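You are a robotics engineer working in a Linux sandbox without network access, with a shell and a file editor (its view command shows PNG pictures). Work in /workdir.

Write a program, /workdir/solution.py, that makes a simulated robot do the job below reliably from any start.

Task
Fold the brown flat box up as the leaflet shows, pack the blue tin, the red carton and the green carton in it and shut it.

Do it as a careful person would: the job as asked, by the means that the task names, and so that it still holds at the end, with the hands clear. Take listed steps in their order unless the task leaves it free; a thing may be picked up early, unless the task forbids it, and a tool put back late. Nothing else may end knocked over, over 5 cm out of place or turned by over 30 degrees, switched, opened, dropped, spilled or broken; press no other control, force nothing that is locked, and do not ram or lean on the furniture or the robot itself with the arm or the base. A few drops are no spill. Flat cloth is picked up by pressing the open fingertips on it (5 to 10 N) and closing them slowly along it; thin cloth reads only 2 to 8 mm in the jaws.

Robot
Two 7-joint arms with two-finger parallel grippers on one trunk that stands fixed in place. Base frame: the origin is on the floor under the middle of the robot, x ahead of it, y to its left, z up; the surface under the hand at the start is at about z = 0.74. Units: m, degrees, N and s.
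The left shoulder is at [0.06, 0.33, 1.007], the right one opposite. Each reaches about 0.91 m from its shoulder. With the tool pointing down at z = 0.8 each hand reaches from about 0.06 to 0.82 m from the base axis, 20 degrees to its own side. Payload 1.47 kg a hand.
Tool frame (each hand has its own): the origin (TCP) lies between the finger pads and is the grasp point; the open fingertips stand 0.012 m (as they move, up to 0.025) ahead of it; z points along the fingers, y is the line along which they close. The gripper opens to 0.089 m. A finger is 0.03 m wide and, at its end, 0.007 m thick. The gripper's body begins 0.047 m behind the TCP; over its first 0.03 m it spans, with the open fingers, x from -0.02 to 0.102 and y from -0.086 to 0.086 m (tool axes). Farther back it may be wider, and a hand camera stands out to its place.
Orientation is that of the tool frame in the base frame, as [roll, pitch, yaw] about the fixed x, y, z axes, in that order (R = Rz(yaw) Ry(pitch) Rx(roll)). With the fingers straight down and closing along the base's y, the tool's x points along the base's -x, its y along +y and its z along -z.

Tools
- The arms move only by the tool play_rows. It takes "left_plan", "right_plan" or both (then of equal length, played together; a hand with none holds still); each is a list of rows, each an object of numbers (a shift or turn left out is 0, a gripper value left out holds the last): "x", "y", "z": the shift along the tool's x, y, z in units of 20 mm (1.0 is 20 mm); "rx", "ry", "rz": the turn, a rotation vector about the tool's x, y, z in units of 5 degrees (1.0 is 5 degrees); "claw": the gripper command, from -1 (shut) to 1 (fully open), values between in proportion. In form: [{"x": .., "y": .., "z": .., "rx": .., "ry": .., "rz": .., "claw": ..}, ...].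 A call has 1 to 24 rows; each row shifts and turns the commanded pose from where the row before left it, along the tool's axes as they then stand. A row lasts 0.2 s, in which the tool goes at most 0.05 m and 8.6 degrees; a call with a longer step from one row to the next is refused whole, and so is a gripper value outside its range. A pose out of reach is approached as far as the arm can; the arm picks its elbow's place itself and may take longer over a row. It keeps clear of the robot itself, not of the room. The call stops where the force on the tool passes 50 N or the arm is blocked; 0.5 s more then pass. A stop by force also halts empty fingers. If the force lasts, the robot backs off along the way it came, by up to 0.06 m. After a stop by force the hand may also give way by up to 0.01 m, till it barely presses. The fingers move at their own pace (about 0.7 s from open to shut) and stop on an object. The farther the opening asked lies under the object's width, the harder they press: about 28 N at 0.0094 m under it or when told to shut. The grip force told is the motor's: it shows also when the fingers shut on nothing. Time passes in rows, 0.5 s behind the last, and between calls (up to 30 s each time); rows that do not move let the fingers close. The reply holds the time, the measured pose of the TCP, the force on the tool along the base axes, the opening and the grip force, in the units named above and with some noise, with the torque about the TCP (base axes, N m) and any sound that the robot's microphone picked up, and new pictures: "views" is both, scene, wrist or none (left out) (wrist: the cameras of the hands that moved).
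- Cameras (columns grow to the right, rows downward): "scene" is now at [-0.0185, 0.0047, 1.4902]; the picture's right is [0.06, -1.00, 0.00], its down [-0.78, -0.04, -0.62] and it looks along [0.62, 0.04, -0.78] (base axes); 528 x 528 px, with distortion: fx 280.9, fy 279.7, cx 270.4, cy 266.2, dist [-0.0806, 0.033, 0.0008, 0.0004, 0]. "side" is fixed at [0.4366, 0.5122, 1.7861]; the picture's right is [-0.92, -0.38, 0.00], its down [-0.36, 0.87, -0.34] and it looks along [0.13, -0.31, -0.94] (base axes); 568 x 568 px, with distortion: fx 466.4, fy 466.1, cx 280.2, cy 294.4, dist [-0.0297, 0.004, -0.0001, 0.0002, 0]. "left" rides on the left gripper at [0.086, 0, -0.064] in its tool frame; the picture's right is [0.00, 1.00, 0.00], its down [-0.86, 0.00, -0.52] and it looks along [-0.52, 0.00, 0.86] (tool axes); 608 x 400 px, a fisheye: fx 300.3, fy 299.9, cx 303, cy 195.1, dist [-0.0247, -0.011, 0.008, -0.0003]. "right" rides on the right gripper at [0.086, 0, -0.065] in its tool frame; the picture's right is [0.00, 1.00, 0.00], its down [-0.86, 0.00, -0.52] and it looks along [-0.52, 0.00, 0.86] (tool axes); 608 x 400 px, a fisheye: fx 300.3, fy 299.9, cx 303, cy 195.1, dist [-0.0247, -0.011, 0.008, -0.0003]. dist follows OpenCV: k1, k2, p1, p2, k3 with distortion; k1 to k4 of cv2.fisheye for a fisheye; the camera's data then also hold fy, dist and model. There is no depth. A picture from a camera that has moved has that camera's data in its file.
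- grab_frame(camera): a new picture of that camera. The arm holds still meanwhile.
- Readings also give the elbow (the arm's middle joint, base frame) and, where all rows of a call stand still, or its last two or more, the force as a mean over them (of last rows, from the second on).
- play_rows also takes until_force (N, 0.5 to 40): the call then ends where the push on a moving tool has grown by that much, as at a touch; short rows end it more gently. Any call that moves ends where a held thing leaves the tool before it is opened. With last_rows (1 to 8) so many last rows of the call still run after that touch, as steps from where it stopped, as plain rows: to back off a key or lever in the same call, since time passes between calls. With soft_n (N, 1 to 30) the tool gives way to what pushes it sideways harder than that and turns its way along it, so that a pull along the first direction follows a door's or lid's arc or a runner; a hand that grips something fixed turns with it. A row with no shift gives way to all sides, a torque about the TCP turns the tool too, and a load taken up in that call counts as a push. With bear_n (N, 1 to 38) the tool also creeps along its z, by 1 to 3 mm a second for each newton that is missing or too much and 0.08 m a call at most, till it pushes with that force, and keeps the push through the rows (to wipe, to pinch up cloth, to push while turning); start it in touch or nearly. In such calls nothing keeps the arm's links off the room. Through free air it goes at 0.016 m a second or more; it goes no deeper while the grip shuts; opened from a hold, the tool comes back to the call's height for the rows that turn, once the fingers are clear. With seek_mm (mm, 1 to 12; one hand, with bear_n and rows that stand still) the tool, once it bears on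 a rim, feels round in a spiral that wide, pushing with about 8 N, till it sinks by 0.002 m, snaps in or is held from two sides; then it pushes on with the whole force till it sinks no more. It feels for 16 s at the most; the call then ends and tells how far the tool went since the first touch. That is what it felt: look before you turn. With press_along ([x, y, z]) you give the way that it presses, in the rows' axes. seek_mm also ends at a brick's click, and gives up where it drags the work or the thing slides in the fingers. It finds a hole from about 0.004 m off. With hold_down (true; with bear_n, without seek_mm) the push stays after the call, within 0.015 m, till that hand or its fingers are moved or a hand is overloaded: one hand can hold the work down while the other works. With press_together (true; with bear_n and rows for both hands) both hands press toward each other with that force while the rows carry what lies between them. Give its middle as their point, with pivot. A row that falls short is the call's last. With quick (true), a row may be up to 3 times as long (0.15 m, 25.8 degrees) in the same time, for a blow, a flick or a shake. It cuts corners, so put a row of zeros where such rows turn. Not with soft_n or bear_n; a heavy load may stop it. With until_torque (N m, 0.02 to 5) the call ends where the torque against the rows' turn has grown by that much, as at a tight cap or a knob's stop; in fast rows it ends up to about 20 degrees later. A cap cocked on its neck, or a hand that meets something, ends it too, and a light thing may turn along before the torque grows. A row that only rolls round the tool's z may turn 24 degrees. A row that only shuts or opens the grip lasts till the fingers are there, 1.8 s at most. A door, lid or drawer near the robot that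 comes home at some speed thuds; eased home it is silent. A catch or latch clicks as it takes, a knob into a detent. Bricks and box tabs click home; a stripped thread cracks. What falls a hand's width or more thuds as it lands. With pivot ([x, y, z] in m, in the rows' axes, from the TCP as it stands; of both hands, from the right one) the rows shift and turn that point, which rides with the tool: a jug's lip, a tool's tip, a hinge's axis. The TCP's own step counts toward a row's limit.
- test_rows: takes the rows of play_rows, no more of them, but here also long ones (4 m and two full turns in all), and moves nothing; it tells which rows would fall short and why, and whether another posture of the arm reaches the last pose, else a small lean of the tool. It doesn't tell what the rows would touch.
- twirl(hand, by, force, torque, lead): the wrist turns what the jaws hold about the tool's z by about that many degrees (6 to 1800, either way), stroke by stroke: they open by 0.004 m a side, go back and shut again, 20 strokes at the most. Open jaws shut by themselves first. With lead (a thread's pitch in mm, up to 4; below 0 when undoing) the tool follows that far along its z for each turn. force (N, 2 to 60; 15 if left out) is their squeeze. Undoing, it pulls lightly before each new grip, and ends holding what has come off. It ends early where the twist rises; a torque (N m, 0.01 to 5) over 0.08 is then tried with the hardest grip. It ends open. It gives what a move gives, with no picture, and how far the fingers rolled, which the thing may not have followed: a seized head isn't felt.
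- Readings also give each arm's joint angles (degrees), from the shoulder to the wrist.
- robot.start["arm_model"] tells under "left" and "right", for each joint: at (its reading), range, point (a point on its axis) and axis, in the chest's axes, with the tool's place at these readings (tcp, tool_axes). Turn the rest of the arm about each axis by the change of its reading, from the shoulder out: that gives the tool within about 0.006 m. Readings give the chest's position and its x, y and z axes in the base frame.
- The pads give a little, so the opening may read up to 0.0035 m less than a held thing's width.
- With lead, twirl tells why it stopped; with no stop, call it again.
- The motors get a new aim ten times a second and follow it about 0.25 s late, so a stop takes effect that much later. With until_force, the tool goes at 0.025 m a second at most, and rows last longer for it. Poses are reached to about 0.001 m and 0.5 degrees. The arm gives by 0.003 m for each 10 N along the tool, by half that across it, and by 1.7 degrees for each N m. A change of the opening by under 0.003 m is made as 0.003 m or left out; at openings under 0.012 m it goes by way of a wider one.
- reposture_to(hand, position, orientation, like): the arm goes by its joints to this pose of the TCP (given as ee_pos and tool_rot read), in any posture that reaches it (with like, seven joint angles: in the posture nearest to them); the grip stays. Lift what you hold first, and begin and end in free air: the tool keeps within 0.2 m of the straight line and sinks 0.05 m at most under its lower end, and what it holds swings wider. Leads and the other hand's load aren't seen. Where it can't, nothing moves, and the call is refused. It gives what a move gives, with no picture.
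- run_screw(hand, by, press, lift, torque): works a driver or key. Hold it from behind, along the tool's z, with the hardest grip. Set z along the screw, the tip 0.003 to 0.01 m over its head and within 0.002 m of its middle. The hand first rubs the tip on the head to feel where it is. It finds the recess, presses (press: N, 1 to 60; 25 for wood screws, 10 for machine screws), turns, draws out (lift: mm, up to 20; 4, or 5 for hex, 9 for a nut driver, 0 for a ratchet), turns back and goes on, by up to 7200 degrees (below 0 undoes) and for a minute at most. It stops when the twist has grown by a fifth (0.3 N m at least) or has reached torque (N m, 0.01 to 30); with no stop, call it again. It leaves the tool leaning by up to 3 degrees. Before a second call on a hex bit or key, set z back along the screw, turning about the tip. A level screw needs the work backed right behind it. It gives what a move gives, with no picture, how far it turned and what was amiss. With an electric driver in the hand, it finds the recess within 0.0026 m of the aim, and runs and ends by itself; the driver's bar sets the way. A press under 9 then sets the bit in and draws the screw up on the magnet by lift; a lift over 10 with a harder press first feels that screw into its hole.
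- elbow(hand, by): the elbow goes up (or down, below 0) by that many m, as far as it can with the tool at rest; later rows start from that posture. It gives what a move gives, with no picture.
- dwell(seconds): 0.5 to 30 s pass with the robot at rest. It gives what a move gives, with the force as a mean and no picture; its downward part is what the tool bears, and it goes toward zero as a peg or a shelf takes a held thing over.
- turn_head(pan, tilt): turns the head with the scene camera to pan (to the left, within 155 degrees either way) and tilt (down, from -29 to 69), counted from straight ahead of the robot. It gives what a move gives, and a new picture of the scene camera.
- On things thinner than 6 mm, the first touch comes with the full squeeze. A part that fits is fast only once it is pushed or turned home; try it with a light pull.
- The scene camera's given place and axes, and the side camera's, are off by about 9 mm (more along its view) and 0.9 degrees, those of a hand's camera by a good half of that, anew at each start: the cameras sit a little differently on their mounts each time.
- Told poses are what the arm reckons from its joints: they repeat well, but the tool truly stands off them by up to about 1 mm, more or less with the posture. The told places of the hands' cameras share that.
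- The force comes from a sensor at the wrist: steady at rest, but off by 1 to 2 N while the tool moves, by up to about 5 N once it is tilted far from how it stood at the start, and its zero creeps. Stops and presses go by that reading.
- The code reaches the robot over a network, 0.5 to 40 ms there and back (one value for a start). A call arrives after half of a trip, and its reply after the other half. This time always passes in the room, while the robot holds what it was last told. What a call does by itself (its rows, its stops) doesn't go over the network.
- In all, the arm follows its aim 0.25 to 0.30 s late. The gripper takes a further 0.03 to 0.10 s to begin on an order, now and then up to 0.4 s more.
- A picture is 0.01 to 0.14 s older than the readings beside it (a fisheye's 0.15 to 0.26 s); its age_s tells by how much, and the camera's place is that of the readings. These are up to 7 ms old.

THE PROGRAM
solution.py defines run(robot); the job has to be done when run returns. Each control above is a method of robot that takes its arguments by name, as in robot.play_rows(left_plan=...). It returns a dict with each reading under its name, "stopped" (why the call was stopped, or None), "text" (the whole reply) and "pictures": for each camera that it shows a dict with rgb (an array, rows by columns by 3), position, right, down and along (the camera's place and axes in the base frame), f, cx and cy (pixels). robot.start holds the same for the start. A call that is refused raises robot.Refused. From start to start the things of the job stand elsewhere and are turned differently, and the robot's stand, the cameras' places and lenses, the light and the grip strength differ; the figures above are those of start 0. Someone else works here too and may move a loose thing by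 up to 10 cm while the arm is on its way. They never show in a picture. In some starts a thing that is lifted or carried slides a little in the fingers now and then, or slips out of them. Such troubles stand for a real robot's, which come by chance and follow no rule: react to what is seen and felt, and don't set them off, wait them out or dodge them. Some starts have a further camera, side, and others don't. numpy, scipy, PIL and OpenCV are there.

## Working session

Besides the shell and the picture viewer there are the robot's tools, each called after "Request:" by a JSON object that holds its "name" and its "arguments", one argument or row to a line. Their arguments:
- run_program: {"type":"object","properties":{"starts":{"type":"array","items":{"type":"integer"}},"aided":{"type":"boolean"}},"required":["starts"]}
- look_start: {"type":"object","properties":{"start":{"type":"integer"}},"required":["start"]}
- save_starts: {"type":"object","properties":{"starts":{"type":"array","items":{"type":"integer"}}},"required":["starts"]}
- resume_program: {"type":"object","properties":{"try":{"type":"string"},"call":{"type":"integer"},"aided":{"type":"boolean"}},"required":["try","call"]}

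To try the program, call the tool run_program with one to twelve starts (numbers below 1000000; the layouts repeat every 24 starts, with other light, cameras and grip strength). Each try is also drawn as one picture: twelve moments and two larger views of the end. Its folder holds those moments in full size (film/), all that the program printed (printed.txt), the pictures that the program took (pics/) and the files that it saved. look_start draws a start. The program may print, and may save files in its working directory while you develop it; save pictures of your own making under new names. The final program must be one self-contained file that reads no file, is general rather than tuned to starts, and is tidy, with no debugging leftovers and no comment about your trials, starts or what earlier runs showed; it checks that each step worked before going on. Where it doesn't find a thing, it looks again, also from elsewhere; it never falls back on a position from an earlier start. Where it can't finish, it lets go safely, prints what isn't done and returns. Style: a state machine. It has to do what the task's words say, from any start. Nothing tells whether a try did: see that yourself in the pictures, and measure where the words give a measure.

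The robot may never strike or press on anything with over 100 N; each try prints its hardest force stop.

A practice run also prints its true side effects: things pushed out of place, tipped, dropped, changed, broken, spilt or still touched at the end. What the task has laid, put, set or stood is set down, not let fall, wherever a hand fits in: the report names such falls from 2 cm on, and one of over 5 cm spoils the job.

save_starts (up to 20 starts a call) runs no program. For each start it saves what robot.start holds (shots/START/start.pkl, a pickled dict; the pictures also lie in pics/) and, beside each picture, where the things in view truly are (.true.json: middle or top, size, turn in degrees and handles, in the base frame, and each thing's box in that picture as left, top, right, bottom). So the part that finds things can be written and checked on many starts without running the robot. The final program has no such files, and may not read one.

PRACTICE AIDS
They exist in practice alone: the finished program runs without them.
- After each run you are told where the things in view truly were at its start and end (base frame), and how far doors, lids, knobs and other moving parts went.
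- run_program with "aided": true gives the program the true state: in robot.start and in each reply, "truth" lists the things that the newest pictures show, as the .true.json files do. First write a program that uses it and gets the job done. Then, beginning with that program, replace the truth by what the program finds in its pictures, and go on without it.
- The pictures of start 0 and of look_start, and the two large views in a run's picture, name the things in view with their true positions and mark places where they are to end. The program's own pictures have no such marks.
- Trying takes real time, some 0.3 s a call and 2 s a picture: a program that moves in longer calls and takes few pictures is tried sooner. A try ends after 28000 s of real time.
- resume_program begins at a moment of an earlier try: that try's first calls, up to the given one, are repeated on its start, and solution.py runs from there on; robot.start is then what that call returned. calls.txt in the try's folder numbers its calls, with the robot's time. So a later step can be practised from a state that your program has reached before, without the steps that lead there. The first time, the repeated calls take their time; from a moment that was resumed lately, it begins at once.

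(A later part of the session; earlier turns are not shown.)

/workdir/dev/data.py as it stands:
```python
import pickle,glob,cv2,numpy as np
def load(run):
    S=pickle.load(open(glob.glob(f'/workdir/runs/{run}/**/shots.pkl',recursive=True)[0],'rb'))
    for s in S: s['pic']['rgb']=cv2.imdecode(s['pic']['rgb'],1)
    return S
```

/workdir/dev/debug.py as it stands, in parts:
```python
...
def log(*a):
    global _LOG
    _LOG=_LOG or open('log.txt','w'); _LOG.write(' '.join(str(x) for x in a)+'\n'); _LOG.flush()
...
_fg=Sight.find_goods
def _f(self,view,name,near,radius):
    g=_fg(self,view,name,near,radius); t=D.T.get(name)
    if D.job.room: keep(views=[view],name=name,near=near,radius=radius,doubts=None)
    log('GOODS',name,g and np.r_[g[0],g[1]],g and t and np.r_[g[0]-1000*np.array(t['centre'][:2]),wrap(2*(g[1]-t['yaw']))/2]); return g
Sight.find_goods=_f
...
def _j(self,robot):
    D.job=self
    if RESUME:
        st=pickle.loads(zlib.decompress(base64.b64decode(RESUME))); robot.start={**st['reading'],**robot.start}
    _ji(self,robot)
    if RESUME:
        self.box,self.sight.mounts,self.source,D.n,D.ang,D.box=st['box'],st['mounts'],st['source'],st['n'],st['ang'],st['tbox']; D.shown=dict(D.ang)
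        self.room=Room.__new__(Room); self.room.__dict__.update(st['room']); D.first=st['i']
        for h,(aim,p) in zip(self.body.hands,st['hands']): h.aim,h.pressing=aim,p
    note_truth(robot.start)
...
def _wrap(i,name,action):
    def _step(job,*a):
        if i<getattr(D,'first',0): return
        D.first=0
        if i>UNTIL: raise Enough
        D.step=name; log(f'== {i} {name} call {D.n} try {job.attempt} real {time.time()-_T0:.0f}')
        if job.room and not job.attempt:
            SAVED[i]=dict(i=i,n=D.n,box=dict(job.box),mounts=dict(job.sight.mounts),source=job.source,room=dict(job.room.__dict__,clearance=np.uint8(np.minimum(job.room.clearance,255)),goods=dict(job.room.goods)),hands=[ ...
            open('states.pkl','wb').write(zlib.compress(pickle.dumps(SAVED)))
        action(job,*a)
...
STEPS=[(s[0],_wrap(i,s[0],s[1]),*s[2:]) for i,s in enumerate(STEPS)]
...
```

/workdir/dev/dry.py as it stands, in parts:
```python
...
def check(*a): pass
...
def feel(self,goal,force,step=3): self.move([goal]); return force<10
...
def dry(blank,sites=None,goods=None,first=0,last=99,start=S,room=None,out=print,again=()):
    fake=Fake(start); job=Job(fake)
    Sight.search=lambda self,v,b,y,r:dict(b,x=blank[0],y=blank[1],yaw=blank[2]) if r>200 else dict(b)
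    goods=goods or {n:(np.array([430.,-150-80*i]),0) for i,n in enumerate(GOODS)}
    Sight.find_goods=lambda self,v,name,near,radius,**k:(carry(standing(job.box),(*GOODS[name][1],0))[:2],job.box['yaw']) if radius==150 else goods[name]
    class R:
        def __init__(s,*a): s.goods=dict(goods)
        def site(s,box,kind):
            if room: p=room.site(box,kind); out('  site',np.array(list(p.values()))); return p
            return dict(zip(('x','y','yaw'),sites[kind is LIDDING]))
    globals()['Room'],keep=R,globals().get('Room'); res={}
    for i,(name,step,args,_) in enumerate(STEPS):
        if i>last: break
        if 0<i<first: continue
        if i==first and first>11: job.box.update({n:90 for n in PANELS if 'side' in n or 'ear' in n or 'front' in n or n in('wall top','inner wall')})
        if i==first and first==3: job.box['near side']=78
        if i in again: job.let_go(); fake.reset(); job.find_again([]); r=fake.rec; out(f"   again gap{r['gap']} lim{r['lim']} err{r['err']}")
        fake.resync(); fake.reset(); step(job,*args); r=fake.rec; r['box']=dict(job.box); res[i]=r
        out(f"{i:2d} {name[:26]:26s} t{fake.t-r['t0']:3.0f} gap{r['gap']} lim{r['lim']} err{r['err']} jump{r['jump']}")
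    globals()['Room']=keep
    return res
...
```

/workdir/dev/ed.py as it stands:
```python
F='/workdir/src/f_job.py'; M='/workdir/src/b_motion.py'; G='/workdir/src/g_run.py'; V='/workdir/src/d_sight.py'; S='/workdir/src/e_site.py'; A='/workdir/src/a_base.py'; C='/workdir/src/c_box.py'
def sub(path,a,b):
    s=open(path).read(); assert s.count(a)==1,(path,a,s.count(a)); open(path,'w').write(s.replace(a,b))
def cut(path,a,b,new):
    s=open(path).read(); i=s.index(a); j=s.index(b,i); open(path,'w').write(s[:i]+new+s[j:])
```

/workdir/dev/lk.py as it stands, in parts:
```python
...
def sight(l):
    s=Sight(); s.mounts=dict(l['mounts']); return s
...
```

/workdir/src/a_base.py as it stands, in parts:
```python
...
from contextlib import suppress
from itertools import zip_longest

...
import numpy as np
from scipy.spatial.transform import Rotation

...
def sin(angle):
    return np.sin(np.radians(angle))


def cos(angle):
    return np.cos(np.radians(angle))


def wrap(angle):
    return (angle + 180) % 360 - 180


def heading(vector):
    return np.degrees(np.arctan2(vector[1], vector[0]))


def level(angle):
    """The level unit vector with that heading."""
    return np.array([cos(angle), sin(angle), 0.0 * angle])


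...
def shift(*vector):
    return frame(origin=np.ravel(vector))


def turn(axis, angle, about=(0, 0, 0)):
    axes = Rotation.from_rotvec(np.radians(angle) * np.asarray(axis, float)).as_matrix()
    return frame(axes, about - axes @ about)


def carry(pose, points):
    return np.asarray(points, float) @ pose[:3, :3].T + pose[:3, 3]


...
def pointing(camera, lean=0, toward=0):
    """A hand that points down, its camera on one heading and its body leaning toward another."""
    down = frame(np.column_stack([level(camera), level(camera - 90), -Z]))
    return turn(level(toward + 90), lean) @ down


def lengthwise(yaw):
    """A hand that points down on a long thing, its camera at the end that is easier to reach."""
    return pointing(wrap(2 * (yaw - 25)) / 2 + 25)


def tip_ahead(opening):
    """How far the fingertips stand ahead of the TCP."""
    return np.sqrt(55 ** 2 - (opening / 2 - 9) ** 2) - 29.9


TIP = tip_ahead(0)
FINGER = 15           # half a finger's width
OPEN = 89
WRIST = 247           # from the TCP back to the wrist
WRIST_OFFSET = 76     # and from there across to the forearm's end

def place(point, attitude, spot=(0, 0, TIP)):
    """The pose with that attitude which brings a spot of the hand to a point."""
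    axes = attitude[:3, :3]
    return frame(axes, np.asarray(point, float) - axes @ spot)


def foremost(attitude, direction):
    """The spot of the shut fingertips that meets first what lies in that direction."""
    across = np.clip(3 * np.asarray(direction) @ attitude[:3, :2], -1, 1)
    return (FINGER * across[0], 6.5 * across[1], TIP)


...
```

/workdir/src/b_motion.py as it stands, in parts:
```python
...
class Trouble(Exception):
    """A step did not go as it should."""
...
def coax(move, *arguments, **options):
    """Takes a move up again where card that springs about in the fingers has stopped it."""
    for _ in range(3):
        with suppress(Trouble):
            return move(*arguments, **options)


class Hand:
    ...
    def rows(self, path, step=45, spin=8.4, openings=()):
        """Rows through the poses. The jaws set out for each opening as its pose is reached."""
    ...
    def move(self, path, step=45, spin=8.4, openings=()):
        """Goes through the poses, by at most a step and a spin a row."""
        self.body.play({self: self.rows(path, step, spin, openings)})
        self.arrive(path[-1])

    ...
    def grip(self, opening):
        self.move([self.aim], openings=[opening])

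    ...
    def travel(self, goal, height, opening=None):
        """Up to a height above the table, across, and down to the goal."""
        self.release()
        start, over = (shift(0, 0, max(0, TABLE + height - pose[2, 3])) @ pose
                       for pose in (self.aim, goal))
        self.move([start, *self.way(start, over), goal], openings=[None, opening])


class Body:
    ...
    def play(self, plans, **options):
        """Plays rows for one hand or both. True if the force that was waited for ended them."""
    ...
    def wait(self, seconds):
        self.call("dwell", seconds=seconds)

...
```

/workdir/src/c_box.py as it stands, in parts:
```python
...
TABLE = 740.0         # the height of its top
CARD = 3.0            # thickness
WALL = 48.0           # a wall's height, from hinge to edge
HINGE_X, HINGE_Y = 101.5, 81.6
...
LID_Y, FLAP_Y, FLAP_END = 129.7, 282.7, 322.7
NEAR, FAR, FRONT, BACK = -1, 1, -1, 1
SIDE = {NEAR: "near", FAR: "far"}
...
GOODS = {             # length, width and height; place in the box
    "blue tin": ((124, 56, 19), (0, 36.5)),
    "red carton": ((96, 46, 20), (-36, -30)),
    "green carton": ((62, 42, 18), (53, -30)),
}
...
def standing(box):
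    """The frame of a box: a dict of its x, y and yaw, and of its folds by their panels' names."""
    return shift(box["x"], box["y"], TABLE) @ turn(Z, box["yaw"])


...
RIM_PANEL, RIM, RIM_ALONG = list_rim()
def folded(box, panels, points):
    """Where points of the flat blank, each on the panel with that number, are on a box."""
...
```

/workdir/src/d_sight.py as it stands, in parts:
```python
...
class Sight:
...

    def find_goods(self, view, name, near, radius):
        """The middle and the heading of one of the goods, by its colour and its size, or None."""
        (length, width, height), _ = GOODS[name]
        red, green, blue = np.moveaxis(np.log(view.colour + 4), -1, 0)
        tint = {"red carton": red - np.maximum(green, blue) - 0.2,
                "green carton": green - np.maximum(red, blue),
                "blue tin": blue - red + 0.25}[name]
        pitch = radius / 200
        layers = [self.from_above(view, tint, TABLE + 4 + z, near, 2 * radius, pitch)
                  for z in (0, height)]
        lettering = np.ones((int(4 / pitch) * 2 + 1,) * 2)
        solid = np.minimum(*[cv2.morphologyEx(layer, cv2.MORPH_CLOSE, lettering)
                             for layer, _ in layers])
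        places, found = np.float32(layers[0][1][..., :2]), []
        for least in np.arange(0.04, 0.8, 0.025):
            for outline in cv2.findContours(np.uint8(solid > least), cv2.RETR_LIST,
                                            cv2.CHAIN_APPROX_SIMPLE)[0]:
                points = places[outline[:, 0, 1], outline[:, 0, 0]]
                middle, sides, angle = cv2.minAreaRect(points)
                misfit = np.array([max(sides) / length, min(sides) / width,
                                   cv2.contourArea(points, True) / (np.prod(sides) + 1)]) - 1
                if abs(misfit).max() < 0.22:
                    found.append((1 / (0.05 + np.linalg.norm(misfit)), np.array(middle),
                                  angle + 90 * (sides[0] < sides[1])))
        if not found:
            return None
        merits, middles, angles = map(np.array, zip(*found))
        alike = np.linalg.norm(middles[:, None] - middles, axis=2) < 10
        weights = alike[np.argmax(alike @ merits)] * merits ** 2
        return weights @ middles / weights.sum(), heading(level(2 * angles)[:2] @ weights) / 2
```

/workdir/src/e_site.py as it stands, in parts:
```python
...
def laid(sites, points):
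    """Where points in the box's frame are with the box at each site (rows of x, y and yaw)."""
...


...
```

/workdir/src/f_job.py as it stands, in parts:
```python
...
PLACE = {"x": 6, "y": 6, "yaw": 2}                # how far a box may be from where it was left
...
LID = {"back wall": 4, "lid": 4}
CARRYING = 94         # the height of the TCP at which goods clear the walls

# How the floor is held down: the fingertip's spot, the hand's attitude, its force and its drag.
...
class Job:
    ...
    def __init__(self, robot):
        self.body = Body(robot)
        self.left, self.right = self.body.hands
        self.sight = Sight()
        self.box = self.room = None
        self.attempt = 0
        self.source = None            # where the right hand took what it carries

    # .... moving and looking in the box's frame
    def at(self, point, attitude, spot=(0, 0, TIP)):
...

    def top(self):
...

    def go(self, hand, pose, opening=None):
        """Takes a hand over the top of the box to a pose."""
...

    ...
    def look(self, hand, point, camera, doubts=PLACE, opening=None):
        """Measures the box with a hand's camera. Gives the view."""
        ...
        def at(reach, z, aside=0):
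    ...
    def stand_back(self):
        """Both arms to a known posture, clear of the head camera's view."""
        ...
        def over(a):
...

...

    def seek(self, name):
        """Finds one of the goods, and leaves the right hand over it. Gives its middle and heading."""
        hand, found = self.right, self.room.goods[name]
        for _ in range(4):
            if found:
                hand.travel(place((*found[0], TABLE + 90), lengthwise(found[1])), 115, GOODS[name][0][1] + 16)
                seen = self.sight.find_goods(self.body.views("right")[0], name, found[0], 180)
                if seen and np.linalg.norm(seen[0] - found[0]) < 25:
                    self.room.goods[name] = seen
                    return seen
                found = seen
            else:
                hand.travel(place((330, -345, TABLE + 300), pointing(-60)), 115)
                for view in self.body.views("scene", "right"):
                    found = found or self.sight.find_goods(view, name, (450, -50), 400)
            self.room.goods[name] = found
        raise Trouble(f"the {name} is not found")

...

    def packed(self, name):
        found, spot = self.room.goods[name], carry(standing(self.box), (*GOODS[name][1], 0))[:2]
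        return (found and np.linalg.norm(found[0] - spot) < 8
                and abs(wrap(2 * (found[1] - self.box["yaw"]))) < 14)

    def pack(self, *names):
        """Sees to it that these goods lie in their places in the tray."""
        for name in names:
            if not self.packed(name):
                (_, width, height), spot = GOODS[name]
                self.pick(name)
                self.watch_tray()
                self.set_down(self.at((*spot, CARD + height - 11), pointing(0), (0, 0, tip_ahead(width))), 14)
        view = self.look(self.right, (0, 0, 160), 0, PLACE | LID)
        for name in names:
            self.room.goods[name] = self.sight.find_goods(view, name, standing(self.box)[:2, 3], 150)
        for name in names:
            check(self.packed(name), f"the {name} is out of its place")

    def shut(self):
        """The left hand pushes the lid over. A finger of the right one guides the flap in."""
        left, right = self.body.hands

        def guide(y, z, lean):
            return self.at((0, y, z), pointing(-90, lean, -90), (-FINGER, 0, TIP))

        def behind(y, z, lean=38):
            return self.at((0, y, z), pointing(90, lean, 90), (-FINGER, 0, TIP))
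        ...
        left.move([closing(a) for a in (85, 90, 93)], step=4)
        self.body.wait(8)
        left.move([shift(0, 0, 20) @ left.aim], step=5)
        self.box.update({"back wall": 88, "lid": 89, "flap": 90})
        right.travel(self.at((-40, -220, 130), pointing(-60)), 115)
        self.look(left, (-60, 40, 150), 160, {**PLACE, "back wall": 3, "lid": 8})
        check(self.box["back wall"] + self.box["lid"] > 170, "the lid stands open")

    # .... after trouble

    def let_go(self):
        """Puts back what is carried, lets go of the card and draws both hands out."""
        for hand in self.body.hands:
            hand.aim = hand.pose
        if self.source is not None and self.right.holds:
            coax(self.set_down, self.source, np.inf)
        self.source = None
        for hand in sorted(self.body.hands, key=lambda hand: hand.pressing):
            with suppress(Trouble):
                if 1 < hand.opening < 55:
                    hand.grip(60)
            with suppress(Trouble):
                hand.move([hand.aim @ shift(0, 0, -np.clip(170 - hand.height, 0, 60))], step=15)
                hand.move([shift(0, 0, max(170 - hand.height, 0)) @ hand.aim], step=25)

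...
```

View /workdir/pics/a.png

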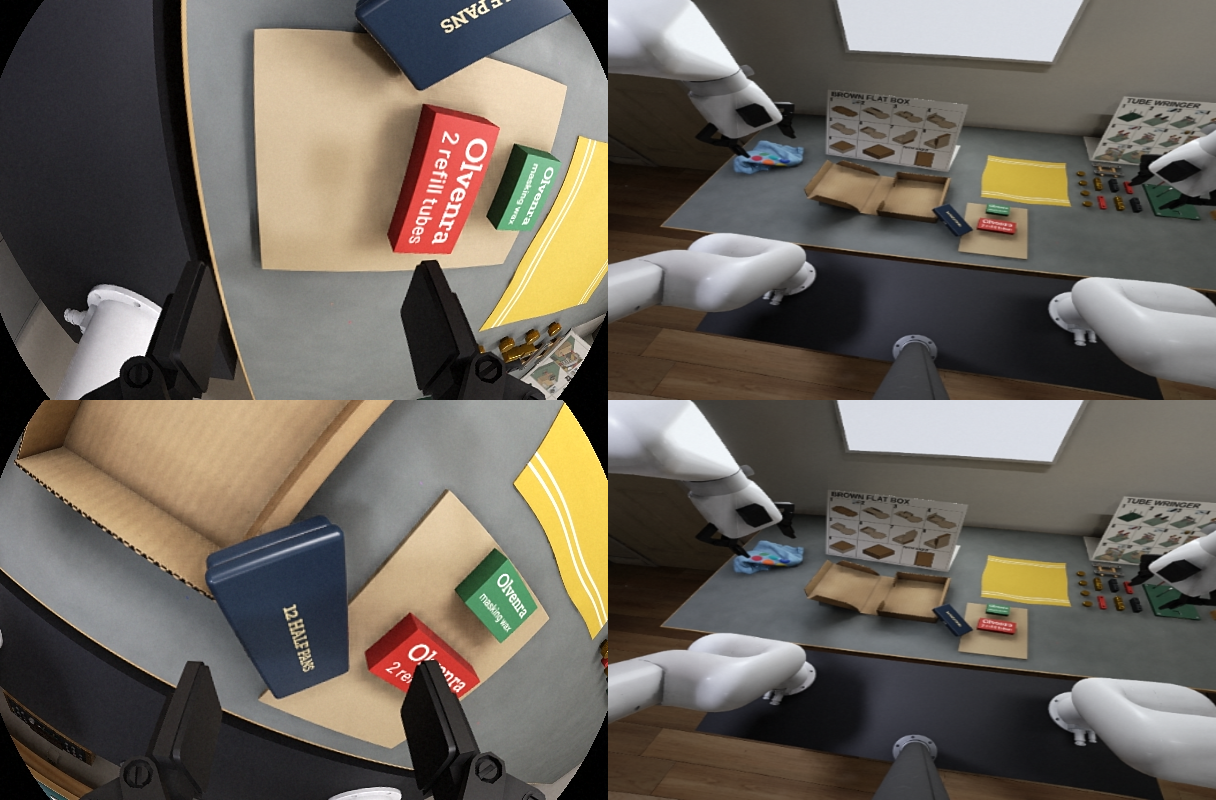

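```bash
cd /workdir/dev && cat > p20.py <<'E'
from ed import *
sub(C,'(0, 36.5))','(0, 41))')
sub(C,'NEAR, FAR, FRONT, BACK =','RIDGE_Y, RIDGE_Z = -82.5, 50.0      # the outer edge of the rolled front wall\nNEAR, FAR, FRONT, BACK =')
sub(V,'''    def find_goods(self, view, name, near, radius):
        """The middle and the heading of one of the goods, by its colour and its size, or None."""
''','''    def find_goods(self, view, name, near, radius, flat=True):
        """The middle and the heading of one of the goods, by its colour and its size, or None.

        One that needn't lie flat has to be seen from straight above.
        """
''')
sub(V,'''                  for z in (0, height)]''','''                  for z in ((0, height) if flat else (28, 28))]''')
sub(V,'''                if abs(misfit).max() < 0.22:''','''                if (abs(misfit) < (0.22 if flat else (0.45, 0.7, 0.25))).all():''')
cut(F,'    def seek(self, name):','    def packed(self, name):','''    def see_closely(self, name):
        """True if one of the goods lies flat where it was last seen or nearby, under the right hand."""
        hand, found = self.right, self.room.goods[name]
        for _ in range(3):
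            if found:
                middle, yaw = found
                hand.travel(place((*middle, TABLE + 90), lengthwise(yaw)), 125, GOODS[name][0][1] + 16)
                found = self.sight.find_goods(self.body.views("right")[0], name, middle, 180)
                self.room.goods[name] = found or (middle, yaw)
                if found and np.linalg.norm(found[0] - middle) < 25:
                    return True
        return False

    def see_from_above(self, name):
        """Finds one of the goods however it lies: near its last place, else anywhere on the table."""
        hand, found = self.right, self.room.goods[name]
        for _ in range(4):
            if found:
                middle = found[0]
                hand.travel(place((*middle, TABLE + 290), pointing(70, 22, -110), CAMERA), 200, OPEN)
                found = self.sight.find_goods(self.body.views("right")[0], name, middle, 200, flat=False)
                self.room.goods[name] = found
                if found and np.linalg.norm(found[0] - middle) < 40:
                    return
            else:
                hand.travel(place((330, -345, TABLE + 300), pointing(-60)), 200)
                views = self.body.views("scene", "right")
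                for flat, view in product((True, False), views):
                    found = found or self.sight.find_goods(view, name, (450, -50), 400, flat)
        raise Trouble(f"the {name} is not found")

    def outline(self, name, breadth=1):
        """Points along the two long sides of one of the goods, or between them."""
        (middle, yaw), (length, width, _) = self.room.goods[name], GOODS[name][0]
        return [middle + (along * length * level(yaw) + across * width * level(yaw + 90))[:2] / 2
                for along in np.linspace(-1, 1, 7) for across in (-breadth, breadth)]

    def drag_clear(self, name):
        """Drags one of the goods by its top, away from what it leans on or lies too close to."""
        hand, (middle, yaw) = self.right, self.room.goods[name]
        rim = folded(self.box, RIM_PANEL, RIM)
        obstacles = np.vstack([rim[rim[:, 2] > TABLE + 30, :2],
                               [(self.room.brink, middle[1] + y) for y in range(-120, 121, 20)],
                               *[self.outline(other) for other, found in self.room.goods.items()
                                 if found and other != name]])

        def room(way):
            spots = [spot + part * way[:2] for spot in self.outline(name, 0) for part in (0.5, 1)]
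            return np.log(np.clip(cdist(spots, obstacles).min(axis=1), 5, 90)).sum()

        way = max((length * level(angle) for length in (25, 55) for angle in range(0, 360, 15)), key=room)
        hand.travel(place((*middle, TABLE + 95), lengthwise(yaw)), 125, opening=0)
        check(hand.feel(place((*middle, TABLE + 12), lengthwise(yaw)), 2), f"the {name} is not felt")
        self.body.play({hand: hand.rows([hand.aim] * 3 + [shift(way) @ hand.aim], 2.7)}, bear_n=4)
        hand.aim = hand.pose
        self.room.goods[name] = middle + way[:2], yaw

    def straddle(self, name):
        """True if the right hand's fingers go down to the ground on both sides of one of the goods."""
        hand, (middle, yaw) = self.right, self.room.goods[name]
        tips = (0, 0, tip_ahead(GOODS[name][0][1]))
        hand.move([place((*middle, TABLE + 70), lengthwise(yaw), tips)], step=25)
        hand.feel(place((*middle, TABLE - 4), lengthwise(yaw), tips), 2)
        if hand.height > 11:
            return False
        hand.move([place((*middle, TABLE + hand.height + BITE), lengthwise(yaw), tips)], step=10)
        return True

    def pick(self, name):
        hand, width = self.right, GOODS[name][0][1]
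        for _ in range(4):
            flat = self.see_closely(name)
            if not flat:
                self.see_from_above(name)
                flat = self.see_closely(name)
            if flat and self.straddle(name):
                hand.grip(width - 10)
                check(abs(hand.opening - width) < 4, f"the {name} is not between the fingers")
                self.carried = name, hand.aim
                return
            self.drag_clear(name)
        raise Trouble(f"the fingers don't go down beside the {name}")

    def set_down(self, pose, slack):
        """Lowers what the right hand carries till it stands, at most some way over a pose."""
        hand = self.right
        hand.travel(shift(0, 0, 60) @ pose, CARRYING)
        check(hand.holds, "what was carried has slipped out")
        hand.move([shift(0, 0, 35) @ pose], step=8)
        hand.feel(shift(0, 0, -8) @ pose, 2, step=5)
        check(hand.pose[2, 3] < pose[2, 3] + slack, "something is in the way")
        hand.grip(hand.opening + 6)
        self.room.goods[self.carried[0]] = hand.pose[:2, 3], heading(hand.pose[:, 0])
        self.carried = None
        hand.move([shift(0, 0, 90) @ pose], step=25)

    def watch_tray(self):
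        """The left hand makes sure, from over the lid, that the tray is still where it was."""
        box = self.box
        self.look(self.left, (30, 225, self.top() + 55), 45, PLACE | LID, OPEN)
        self.box = box

''')
cut(F,'''            if not self.packed(name):
                (_, width''','''        view = self.look(self.right, (0, 0, 160)''','''            if name not in self.laid or not self.packed(name):
                (_, width, _), spot = GOODS[name]
                self.laid.discard(name)
                self.pick(name)
                self.watch_tray()
                self.set_down(self.at((*spot, CARD + BITE), pointing(0), (0, 0, tip_ahead(width))), 14)
                self.laid.add(name)
''')
sub(F,'''            self.room.goods[name] = self.sight.find_goods(view, name, standing(self.box)[:2, 3], 150)
        for name in names:
            check(self.packed(name), f"the {name} is out of its place")
''','''            found = self.sight.find_goods(view, name, standing(self.box)[:2, 3], 150)
            self.room.goods[name] = found or self.room.goods[name]
            if not (found and self.packed(name)):
                self.laid.discard(name)
        check(self.laid == set(names), "not everything lies in its place")
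''')
sub(F,'''        found, spot = self.room.goods[name], carry(standing(self.box), (*GOODS[name][1], 0))[:2]
        return (found and np.linalg.norm(found[0] - spot) < 8
                and abs(wrap(2 * (found[1] - self.box["yaw"]))) < 14)
''','''        (middle, yaw), spot = self.room.goods[name], carry(standing(self.box), (*GOODS[name][1], 0))
        return np.linalg.norm(middle - spot[:2]) < 8 and abs(wrap(2 * (yaw - self.box["yaw"]))) < 14
''')
sub(F,'''if name not in self.laid or not self.packed(name):''','''if name not in self.laid:''')
sub(F,'''        self.source = None            # where the right hand took what it carries
''','''        self.carried = None           # which of the goods the right hand has taken, and where
        self.laid = set()             # those that have been set down in their places
''')
sub(F,'''        if self.source is not None and self.right.holds:
            coax(self.set_down, self.source, np.inf)
        self.source = None
''','''        if self.carried and self.right.holds:
            coax(self.set_down, self.carried[1], np.inf)
        if self.carried:
            self.room.goods[self.carried[0]], self.carried = (self.right.pose[:2, 3], 0), None
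''')
sub(F,'''CARRYING = 94         # the height of the TCP at which goods clear the walls
''','''BITE = 2.5            # how far over the bottom of one of the goods the fingertips grip it
CARRYING = 90         # the height of the TCP at which it clears the walls
''')
sub(A,'from itertools import zip_longest','from itertools import product, zip_longest')
sub(A,'from scipy.spatial.transform','from scipy.spatial.distance import cdist\nfrom scipy.spatial.transform')
sub(A,'OPEN = 89\n','OPEN = 89\nCAMERA = 86, 0, -64   # its place on the hand\n')
cut(F,'    def shut(self):','    # .... after trouble','''    def hold_ridge(self):
        """Sets a slanting fingertip on the front wall's outer edge, which it finds by touch."""
        hand, attitude = self.right, pointing(-90, 35, -90)
        hand.travel(self.at((0, RIDGE_Y - 8, 82), attitude), 125, opening=0)
        self.watch_tray()
        for _ in range(3):
            hand.move([self.at((0, RIDGE_Y - 1, RIDGE_Z + 8), attitude)], step=15)
            check(hand.feel(self.at((0, RIDGE_Y - 1, RIDGE_Z - 9), attitude), 3), "no wall under the finger")
            _, y, z = carry(np.linalg.inv(standing(self.box)) @ hand.pose, (0, 0, TIP))
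            off = y - RIDGE_Y - (z - RIDGE_Z) * cos(35) / sin(35)
            self.box["x"], self.box["y"], _ = carry(standing(self.box), off * Y)
            if abs(off) < 1.5:
                break
        hand.move([shift(0, 0, -4) @ hand.aim])

    def shut(self):
        """The left hand pushes the lid over. The right one holds the tray and guides the flap in."""
        left, right = self.body.hands

        def behind(y, z, lean=38):
            return self.at((0, y, z), pointing(90, lean, 90), (-FINGER, 0, TIP))

        def closing(a):
            """The finger slides away from the hinge, so that its drag holds the back wall up."""
            along, normal = Z * cos(a) - Y * sin(a), Y * cos(a) + Z * sin(a)
            point = (0, HINGE_Y, WALL + 1.5) + np.interp(a, (10, 40, 72), (8, 30, 105)) * along
            attitude = pointing(90, 25, 90)
            return self.at(point - 1.5 * normal, attitude, foremost(attitude, -normal))

        self.hold_ridge()
        self.go(left, behind(315, 36), opening=0)
        left.move([behind(*point) for point in ((250, 36), (235, 70), (205, 105), (175, 130))], 20)
        left.move([behind(143, 85), behind(120, 52), behind(108, 50), behind(98, 54, 32), closing(10)], 10)
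        self.body.wait(5)
        left.move([closing(a) for a in range(15, 41, 5)])
        for a in (48, 56, 63):
            check(not left.feel(closing(a), 12, step=5), "the lid's wings don't go in")
        right.move([turn(level(self.box["yaw"]), -27, carry(right.aim, (0, 0, TIP))) @ right.aim], spin=5)
        for a in (68, 72, 76, 80):
            check(not left.feel(closing(a), 12, step=5), "the flap doesn't go in")
        right.move([shift(8 * Z - 6 * level(self.box["yaw"] + 90)) @ right.aim,
                    self.at((0, -125, 85), pointing(-90, 8, -90))], step=10)
        left.move([closing(a) for a in (85, 90, 93)], step=4)
        self.body.wait(8)
        left.move([shift(0, 0, 20) @ left.aim], step=5)
        self.box.update({"back wall": 88, "lid": 89, "flap": 90})
        right.travel(self.at((-40, -220, 130), pointing(-60)), 115)
        self.look(left, (-60, 40, 150), 160, {**PLACE, "back wall": 3, "lid": 8})
        check(self.box["back wall"] + self.box["lid"] > 170, "the lid stands open")

''')
D='/workdir/dev/debug.py'
sub(D,"def _f(self,view,name,near,radius):\n    g=_fg(self,view,name,near,radius)","def _f(self,view,name,near,radius,flat=True):\n    g=_fg(self,view,name,near,radius,flat)")
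sub(D,"log('GOODS',name,","log('GOODS',name,'' if flat else 'askew',f\"tilt{t['tilt']}\" if t and t.get('tilt') else '',")
sub(D,"self.box,self.sight.mounts,self.source,D.n,D.ang,D.box=st['box'],st['mounts'],st['source'],","self.box,self.sight.mounts,self.laid,D.n,D.ang,D.box=st['box'],st['mounts'],set(list(GOODS)[:max(st['i']-19,0)]),")
sub(D,"source=job.source,","")
sub(G,'''    job.let_go()
    for name''','''    job.let_go()
    with suppress(Trouble):
        job.stand_back()
    for name''')
E
PYTHONPATH=. python3 p20.py && cd .. && cat > dev/x2.py <<'E'

# ---- carrying trial on two starts
_find=STEPS[0][1]
def _first(job):
    global STEPS,BITE
    _find(job)
    if not any(np.hypot(job.box['x']-x,job.box['y']-y)<12 for x,y in ((449,211),(378,166))): return
    home={}
    def rel(name):
        t=D.T.get(name); h=job.right
        return t and carry(np.linalg.inv(h.pose),1000*np.array(t['centre'])).round(1)
    def ferry(job,name,bite,squeeze,out):
        global BITE
        BITE=bite; w=GOODS[name][0][1]
        log('== 30 ferry',name,bite,squeeze,out,'try',job.attempt)
        job.pick(name)
        if squeeze<10: job.right.grip(w-squeeze)
        home.setdefault(name,(job.right.aim[:2,3],heading(job.right.aim[:,0])))
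        log('REL',rel(name))
        xy,yaw=(standing(job.box)[:2,3],0) if out else home[name]
        pose=place((*xy,TABLE+(3 if out else 6)+bite),lengthwise(yaw),(0,0,tip_ahead(w)))
        job.right.travel(shift(0,0,60)@pose,CARRYING); log('REL',rel(name))
        job.set_down(pose,20); job.attempt=0
    plan=[(n,b,s,o) for k in range(2) for n in GOODS for b,s in ((2.5,10),(8,7)) for o in (1,0)]
    STEPS[1:]=[(f'ferry {n}',ferry,[n,b,s,o],[]) for n,b,s,o in plan]
    job.find_again=lambda panels: None
STEPS[0]=(STEPS[0][0],_first,*STEPS[0][2:])
E
./B tries=3 x=dev/x2.py; cat dev/t5.py; cat dev/dry.py | head -70
```

```text
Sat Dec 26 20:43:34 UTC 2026
from dry import *
import dry as DR
from data import load
cal=pickle.load(open("/workdir/v/cal.pkl",'rb')); ims=[]
SH={'left':np.array([60,330,1007.]),'right':np.array([60,-330,1007.])}
G={}
for f in ('a_base','b_motion','c_box','d_sight','e_site'): exec(open(f'/workdir/src/{f}.py').read(),G)
for s in cal:
    D=load(f'036_start{s}'); v=G['View']('scene',D[0]['pic']); sg=G['Sight'](); st,sg.mounts=cal[s]
    t=time.time(); r=G['Room'](sg,v,st,SH); sites=[]
    start=pickle.load(open(f'/workdir/shots/{s}/start.pkl','rb'))
    res=dry((st['x'],st['y'],st['yaw']),goods=r.goods,start=start,room=r,out=lambda *a:sites.append(a[1]) if len(a)>1 else 0)
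    o=''
    for i,x in res.items():
        if x['err'][0]>1 or x['lim'][0]<10: o+=f" {i}:{x['lim'][1]}{x['lim'][2]}={x['lim'][0]}@{x['lim'][3]}"+(f"E{x['err']}" if x['err'][0]>1 else '')
        if x['gap'][0]<22: o+=f" {i}:g{x['gap']}"
        if x['jump'][0]>25: o+=f" {i}:j{x['jump']}"
    cl=[round(r.clearance[tuple(r.cells(laid(p[None],n['free']))[0].T)].min()) for p,n in zip(sites,(FOLDING,LIDDING))]
    print(s,*sites,cl,o.replace(', ',',').replace("'",''),f'{time.time()-t:.1f}s')
    im,_=sg.from_above(v,v.colour,TABLE,(500,100),1600,4); im=np.uint8(im[...,::-1]).copy(); im[r.clearance==0]=(0,0,255); im[r.cells(np.array([r.brink,0]))[0]]=(0,255,0)
    for p,n,c in zip(sites,(FOLDING,LIDDING),((255,0,0),(0,255,255))): im[tuple(r.cells(laid(p[None],n['free']))[0].T)]=c
    im=im[::-1,::-1][110:300,40:330].copy(); cv2.putText(im,str(s),(5,20),0,0.7,(0,255,255),2); ims.append(cv2.resize(im,None,fx=1.3,fy=1.3,interpolation=0))
cv2.imwrite("/workdir/v/a.png",np.vstack([np.hstack(ims[i*4:i*4+4]) for i in range(3)]))
"""Kinematic dry run of the job's steps: joint limits, arm gap, swept volume."""
import sys,time,pickle; sys.path.insert(0,'/workdir/dev')
import kin
from kin import Kin,gap,hand_balls
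import os
for f in ('a_base','b_motion','c_box','d_sight','e_site','f_job','g_run'):
    if os.path.exists(f'/workdir/src/{f}.py'): exec(compile(open(f'/workdir/src/{f}.py').read(),f'/workdir/src/{f}.py','exec'))
np.set_printoptions(precision=0,suppress=True,linewidth=200)
S=kin.S
def rotvec(R):
    v=np.array([R[2,1]-R[1,2],R[0,2]-R[2,0],R[1,0]-R[0,1]])/2; s=np.linalg.norm(v); c=(np.trace(R)-1)/2
    return v*(np.arctan2(s,c)/s if s>1e-9 else 1)
def cross(a,b): return np.stack([a[...,1]*b[...,2]-a[...,2]*b[...,1],a[...,2]*b[...,0]-a[...,0]*b[...,2],a[...,0]*b[...,1]-a[...,1]*b[...,0]],-1)
def step_ik(k,T,q,its=12):
    e0=None; lo,hi=k.rng[:,0]+.02,k.rng[:,1]-.02
    for it in range(its):
        F,A,P=k.fk(q); e=np.r_[(T[:3,3]-F[:3,3])/300,rotvec(T[:3,:3]@F[:3,:3].T)]
        if e0 is None: e0=P[3]; q0=q.copy()
        if np.linalg.norm(e)<1e-3 and it>0: break
        J=np.r_[cross(A,F[:3,3]-P).T/300,A.T]; Je=np.zeros((3,7)); Je[:,:3]=cross(A[:3],P[3]-P[:3]).T/300
        near=np.clip((lo+.15-q),0,None)-np.clip(q-(hi-.15),0,None); w=(near!=0)*0.3
        M=np.r_[J,.03*Je,.012*np.eye(7),np.diag(w)*.2]; r=np.r_[e,.03*(e0-P[3])/300,.012*(q0-q),.2*w*near]
        d=np.linalg.lstsq(M,r,rcond=None)[0]; q=np.clip(q+d*min(1,.35/np.abs(d).max()),lo,hi)
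    return q,np.linalg.norm(e)*300
class Fake:
    class Refused(Exception): pass
    def __init__(s,start=S):
        s.start=dict(start); s.k={h:Kin(S,h) for h in('left','right')}
        s.q={h:np.radians(start[h+'_joint angles']) for h in s.k}; s.T={h:s.k[h].fk(s.q[h])[0] for h in s.k}; s.w={h:89 for h in s.k}
        s.start.update(s.reply()); s.t=0; s.reset(); s.balls={h:s.k[h].balls(s.q[h],89) for h in s.k}
    def resync(s):
        for h in s.k:
            if np.linalg.norm(s.k[h].fk(s.q[h])[0][:3,3]-s.T[h][:3,3])>2: s.q[h]=s.k[h].ik(s.T[h])[0]
    def reset(s): s.rec=dict(gap=(1e9,),err=(0,'',0),lim=(1e9,),jump=(0,),pts=[],rows=0,calls=0,t0=getattr(s,'t',0))
    def reply(s):
        r=dict(stopped=None,text='')
        for h in s.k:
            r.update({h+'_ee_pos':s.T[h][:3,3]/1000,h+'_tool_rot':Rotation.from_matrix(s.T[h][:3,:3]).as_euler('xyz',degrees=True),h+'_contact_force':[0,0,0],h+'_gripper_force':0,h+'_grip_width':s.w[h]/1000,h+'_joint angles':np.degrees(s.q[h])})
        return r
    def note(s,h,err,dq):
        k=s.k[h]; q=s.q[h]; R=s.rec
        m=np.degrees(np.minimum(q-k.rng[:,0],k.rng[:,1]-q)); R['lim']=min(R['lim'],(round(m.min()),h[0],int(m.argmin())+1,R['calls']))
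        R['err']=max(R['err'],(round(err),h[0],R['calls'])); R['jump']=max(R['jump'],(round(np.degrees(abs(dq).max())),h[0],int(abs(dq).argmax())+1,R['calls']))
        s.balls[h]=k.balls(q,s.w[h]); g,i=gap(s.balls['left'],s.balls['right']); R['gap']=min(R['gap'],(round(g),int(i[0]),int(i[1]),R['calls']))
        R['pts'].append((h,s.T[h],s.w[h],*s.balls[h],np.degrees(q),R['calls'],err))
    def play_rows(s,left_plan=None,right_plan=None,**o):
        plans={h:p for h,p in(('left',left_plan),('right',right_plan)) if p}; s.rec['calls']+=1; s.t+=.6
        for i in range(len(next(iter(plans.values())))):
            s.t+=.2
            for h,p in plans.items():
                r=p[i]; g=lambda *k:np.array([r.get(a,0) for a in k])
                assert np.linalg.norm(g('x','y','z'))*20<=50.01 and np.linalg.norm(g('rx','ry','rz'))*5<=8.61,r
                if 'claw' in r: s.w[h]=(r['claw']+1)*89/2; s.t+=.5
                s.T[h]=s.T[h]@frame(Rotation.from_rotvec(np.radians(5*g('rx','ry','rz'))).as_matrix(),20*g('x','y','z'))
                q=s.q[h]; s.q[h],err=step_ik(s.k[h],s.T[h],q); s.note(h,err,s.q[h]-q)
        return s.reply()
    def dwell(s,seconds): s.t+=seconds; return s.reply()
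    def turn_head(s,**k): return s.reply()
    def reposture_to(s,hand,position,orientation,like):
        s.T[hand]=frame(Rotation.from_euler('xyz',orientation,degrees=True).as_matrix(),1000*np.array(position))
        s.q[hand],err=step_ik(s.k[hand],s.T[hand],np.radians(like),60); s.note(hand,err,np.zeros(7)); return s.reply()
def check(*a): pass
_pry=Job.pry
def pry(self,hand,at,length,force,angle):
    b=dict(self.box); _pry(self,hand,lambda r,z:at(r-8,z),length,0,angle); self.box=b
Job.pry=pry
def feel(self,goal,force,step=3): self.move([goal]); return force<10
Hand.feel=feel
Body.views=lambda self,*c:[None for _ in c]
Sight.locate=lambda self,v,guess,doubts:dict(guess)
```

```bash
cd /workdir/dev && sed -n 70,120p dry.py; timeout 550 python3 t5.py 2>&1 | cut -c1-330
```

```text
Sight.locate=lambda self,v,guess,doubts:dict(guess)
Sight.support=lambda self,*a,**k:(100,1)
Sight.calibrate=lambda self,v,guess:dict(guess)
def dry(blank,sites=None,goods=None,first=0,last=99,start=S,room=None,out=print,again=()):
    fake=Fake(start); job=Job(fake)
    Sight.search=lambda self,v,b,y,r:dict(b,x=blank[0],y=blank[1],yaw=blank[2]) if r>200 else dict(b)
    goods=goods or {n:(np.array([430.,-150-80*i]),0) for i,n in enumerate(GOODS)}
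    Sight.find_goods=lambda self,v,name,near,radius,**k:(carry(standing(job.box),(*GOODS[name][1],0))[:2],job.box['yaw']) if radius==150 else goods[name]
    class R:
        def __init__(s,*a): s.goods=dict(goods)
        def site(s,box,kind):
            if room: p=room.site(box,kind); out('  site',np.array(list(p.values()))); return p
            return dict(zip(('x','y','yaw'),sites[kind is LIDDING]))
    globals()['Room'],keep=R,globals().get('Room'); res={}
    for i,(name,step,args,_) in enumerate(STEPS):
        if i>last: break
        if 0<i<first: continue
        if i==first and first>11: job.box.update({n:90 for n in PANELS if 'side' in n or 'ear' in n or 'front' in n or n in('wall top','inner wall')})
        if i==first and first==3: job.box['near side']=78
        if i in again: job.let_go(); fake.reset(); job.find_again([]); r=fake.rec; out(f"   again gap{r['gap']} lim{r['lim']} err{r['err']}")
        fake.resync(); fake.reset(); step(job,*args); r=fake.rec; r['box']=dict(job.box); res[i]=r
        out(f"{i:2d} {name[:26]:26s} t{fake.t-r['t0']:3.0f} gap{r['gap']} lim{r['lim']} err{r['err']} jump{r['jump']}")
    globals()['Room']=keep
    return res
def setg(**k): globals().update(k)
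if 'FOLDING' not in globals(): FOLDING,LIDDING=object(),object()
if __name__=='__main__':
    t=time.time(); dry((449,211,0),((440,210,4),(440,105,4)),again=range(1,22) if len(sys.argv)>1 else ()); print(time.time()-t)
0 [508. 230.  -3.] [548. 120.   0.] [28, 30]  3:g(13,6,5,16) 12:g(8,2,11,18) 2.0s
2 [508. 220.  -3.] [548. 120.   3.] [26, 28]  3:g(13,6,5,16) 12:g(8,2,11,18) 1.9s
4 [356. 260.   3.] [412.  50.   0.] [22, 11]  3:g(12,6,5,16) 5:l4=7@1 6:j(28,l,1,3) 10:l4=8@22 12:g(8,2,11,18) 13:l4=7@2 17:l4=5@1 18:l4=9@1 19:r4=8@5 2.6s
5 [476. 110.   0.] [476. 110.   0.] [32, 37]  3:g(16,6,5,16) 12:g(8,2,11,18) 2.5s
6 [364. 280.   6.] [428. 100.  -3.] [20, 28]  1:g(10,22,6,12) 3:g(13,6,5,16) 5:l4=8@1 10:l4=9@20 12:g(8,2,11,18) 17:l4=8@1 2.6s
9 [364. 300.  12.] [436.  70.  -3.] [20, 28]  1:g(19,22,6,12) 3:g(13,6,5,16) 5:l4=6@1 10:l4=8@22 12:g(8,2,11,18) 2.4s
12 [364. 300.   9.] [412. 120.  -6.] [24, 28]  3:g(13,6,5,16) 5:l4=8@3 10:l4=8@22 12:g(7,2,11,18) 17:l4=7@1 20:j(28,r,5,3) 2.5s
14 [364. 300.   9.] [404.  90.  -9.] [25, 24]  3:g(13,6,5,16) 5:l4=8@3 10:l4=8@22 12:g(7,2,11,18) 17:l4=8@1 2.6s
15 [348. 280.   6.] [452.  80.   3.] [20, 33]  3:g(13,6,5,16) 5:l4=6@3 6:j(26,l,1,3) 10:l4=7@20 11:l4=9@1 12:g(8,2,11,18) 17:l4=9@1 2.6s
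17 [364. 300.   9.] [404. 130.  -6.] [26, 24]  3:l7=9@18 3:g(13,6,5,16) 5:l4=8@3 10:l4=8@22 12:g(7,2,11,18) 17:l4=6@1 2.6s
18 [452. 220.   6.] [452. 190.   3.] [30, 54]  3:g(13,6,5,16) 12:g(8,2,11,18) 2.5s
23 [380. 280.   6.] [468. 110.   6.] [32, 28]  3:g(13,6,5,16) 6:j(31,l,3,3) 12:g(8,2,11,18) 19:j(27,r,3,4) 2.7s
```

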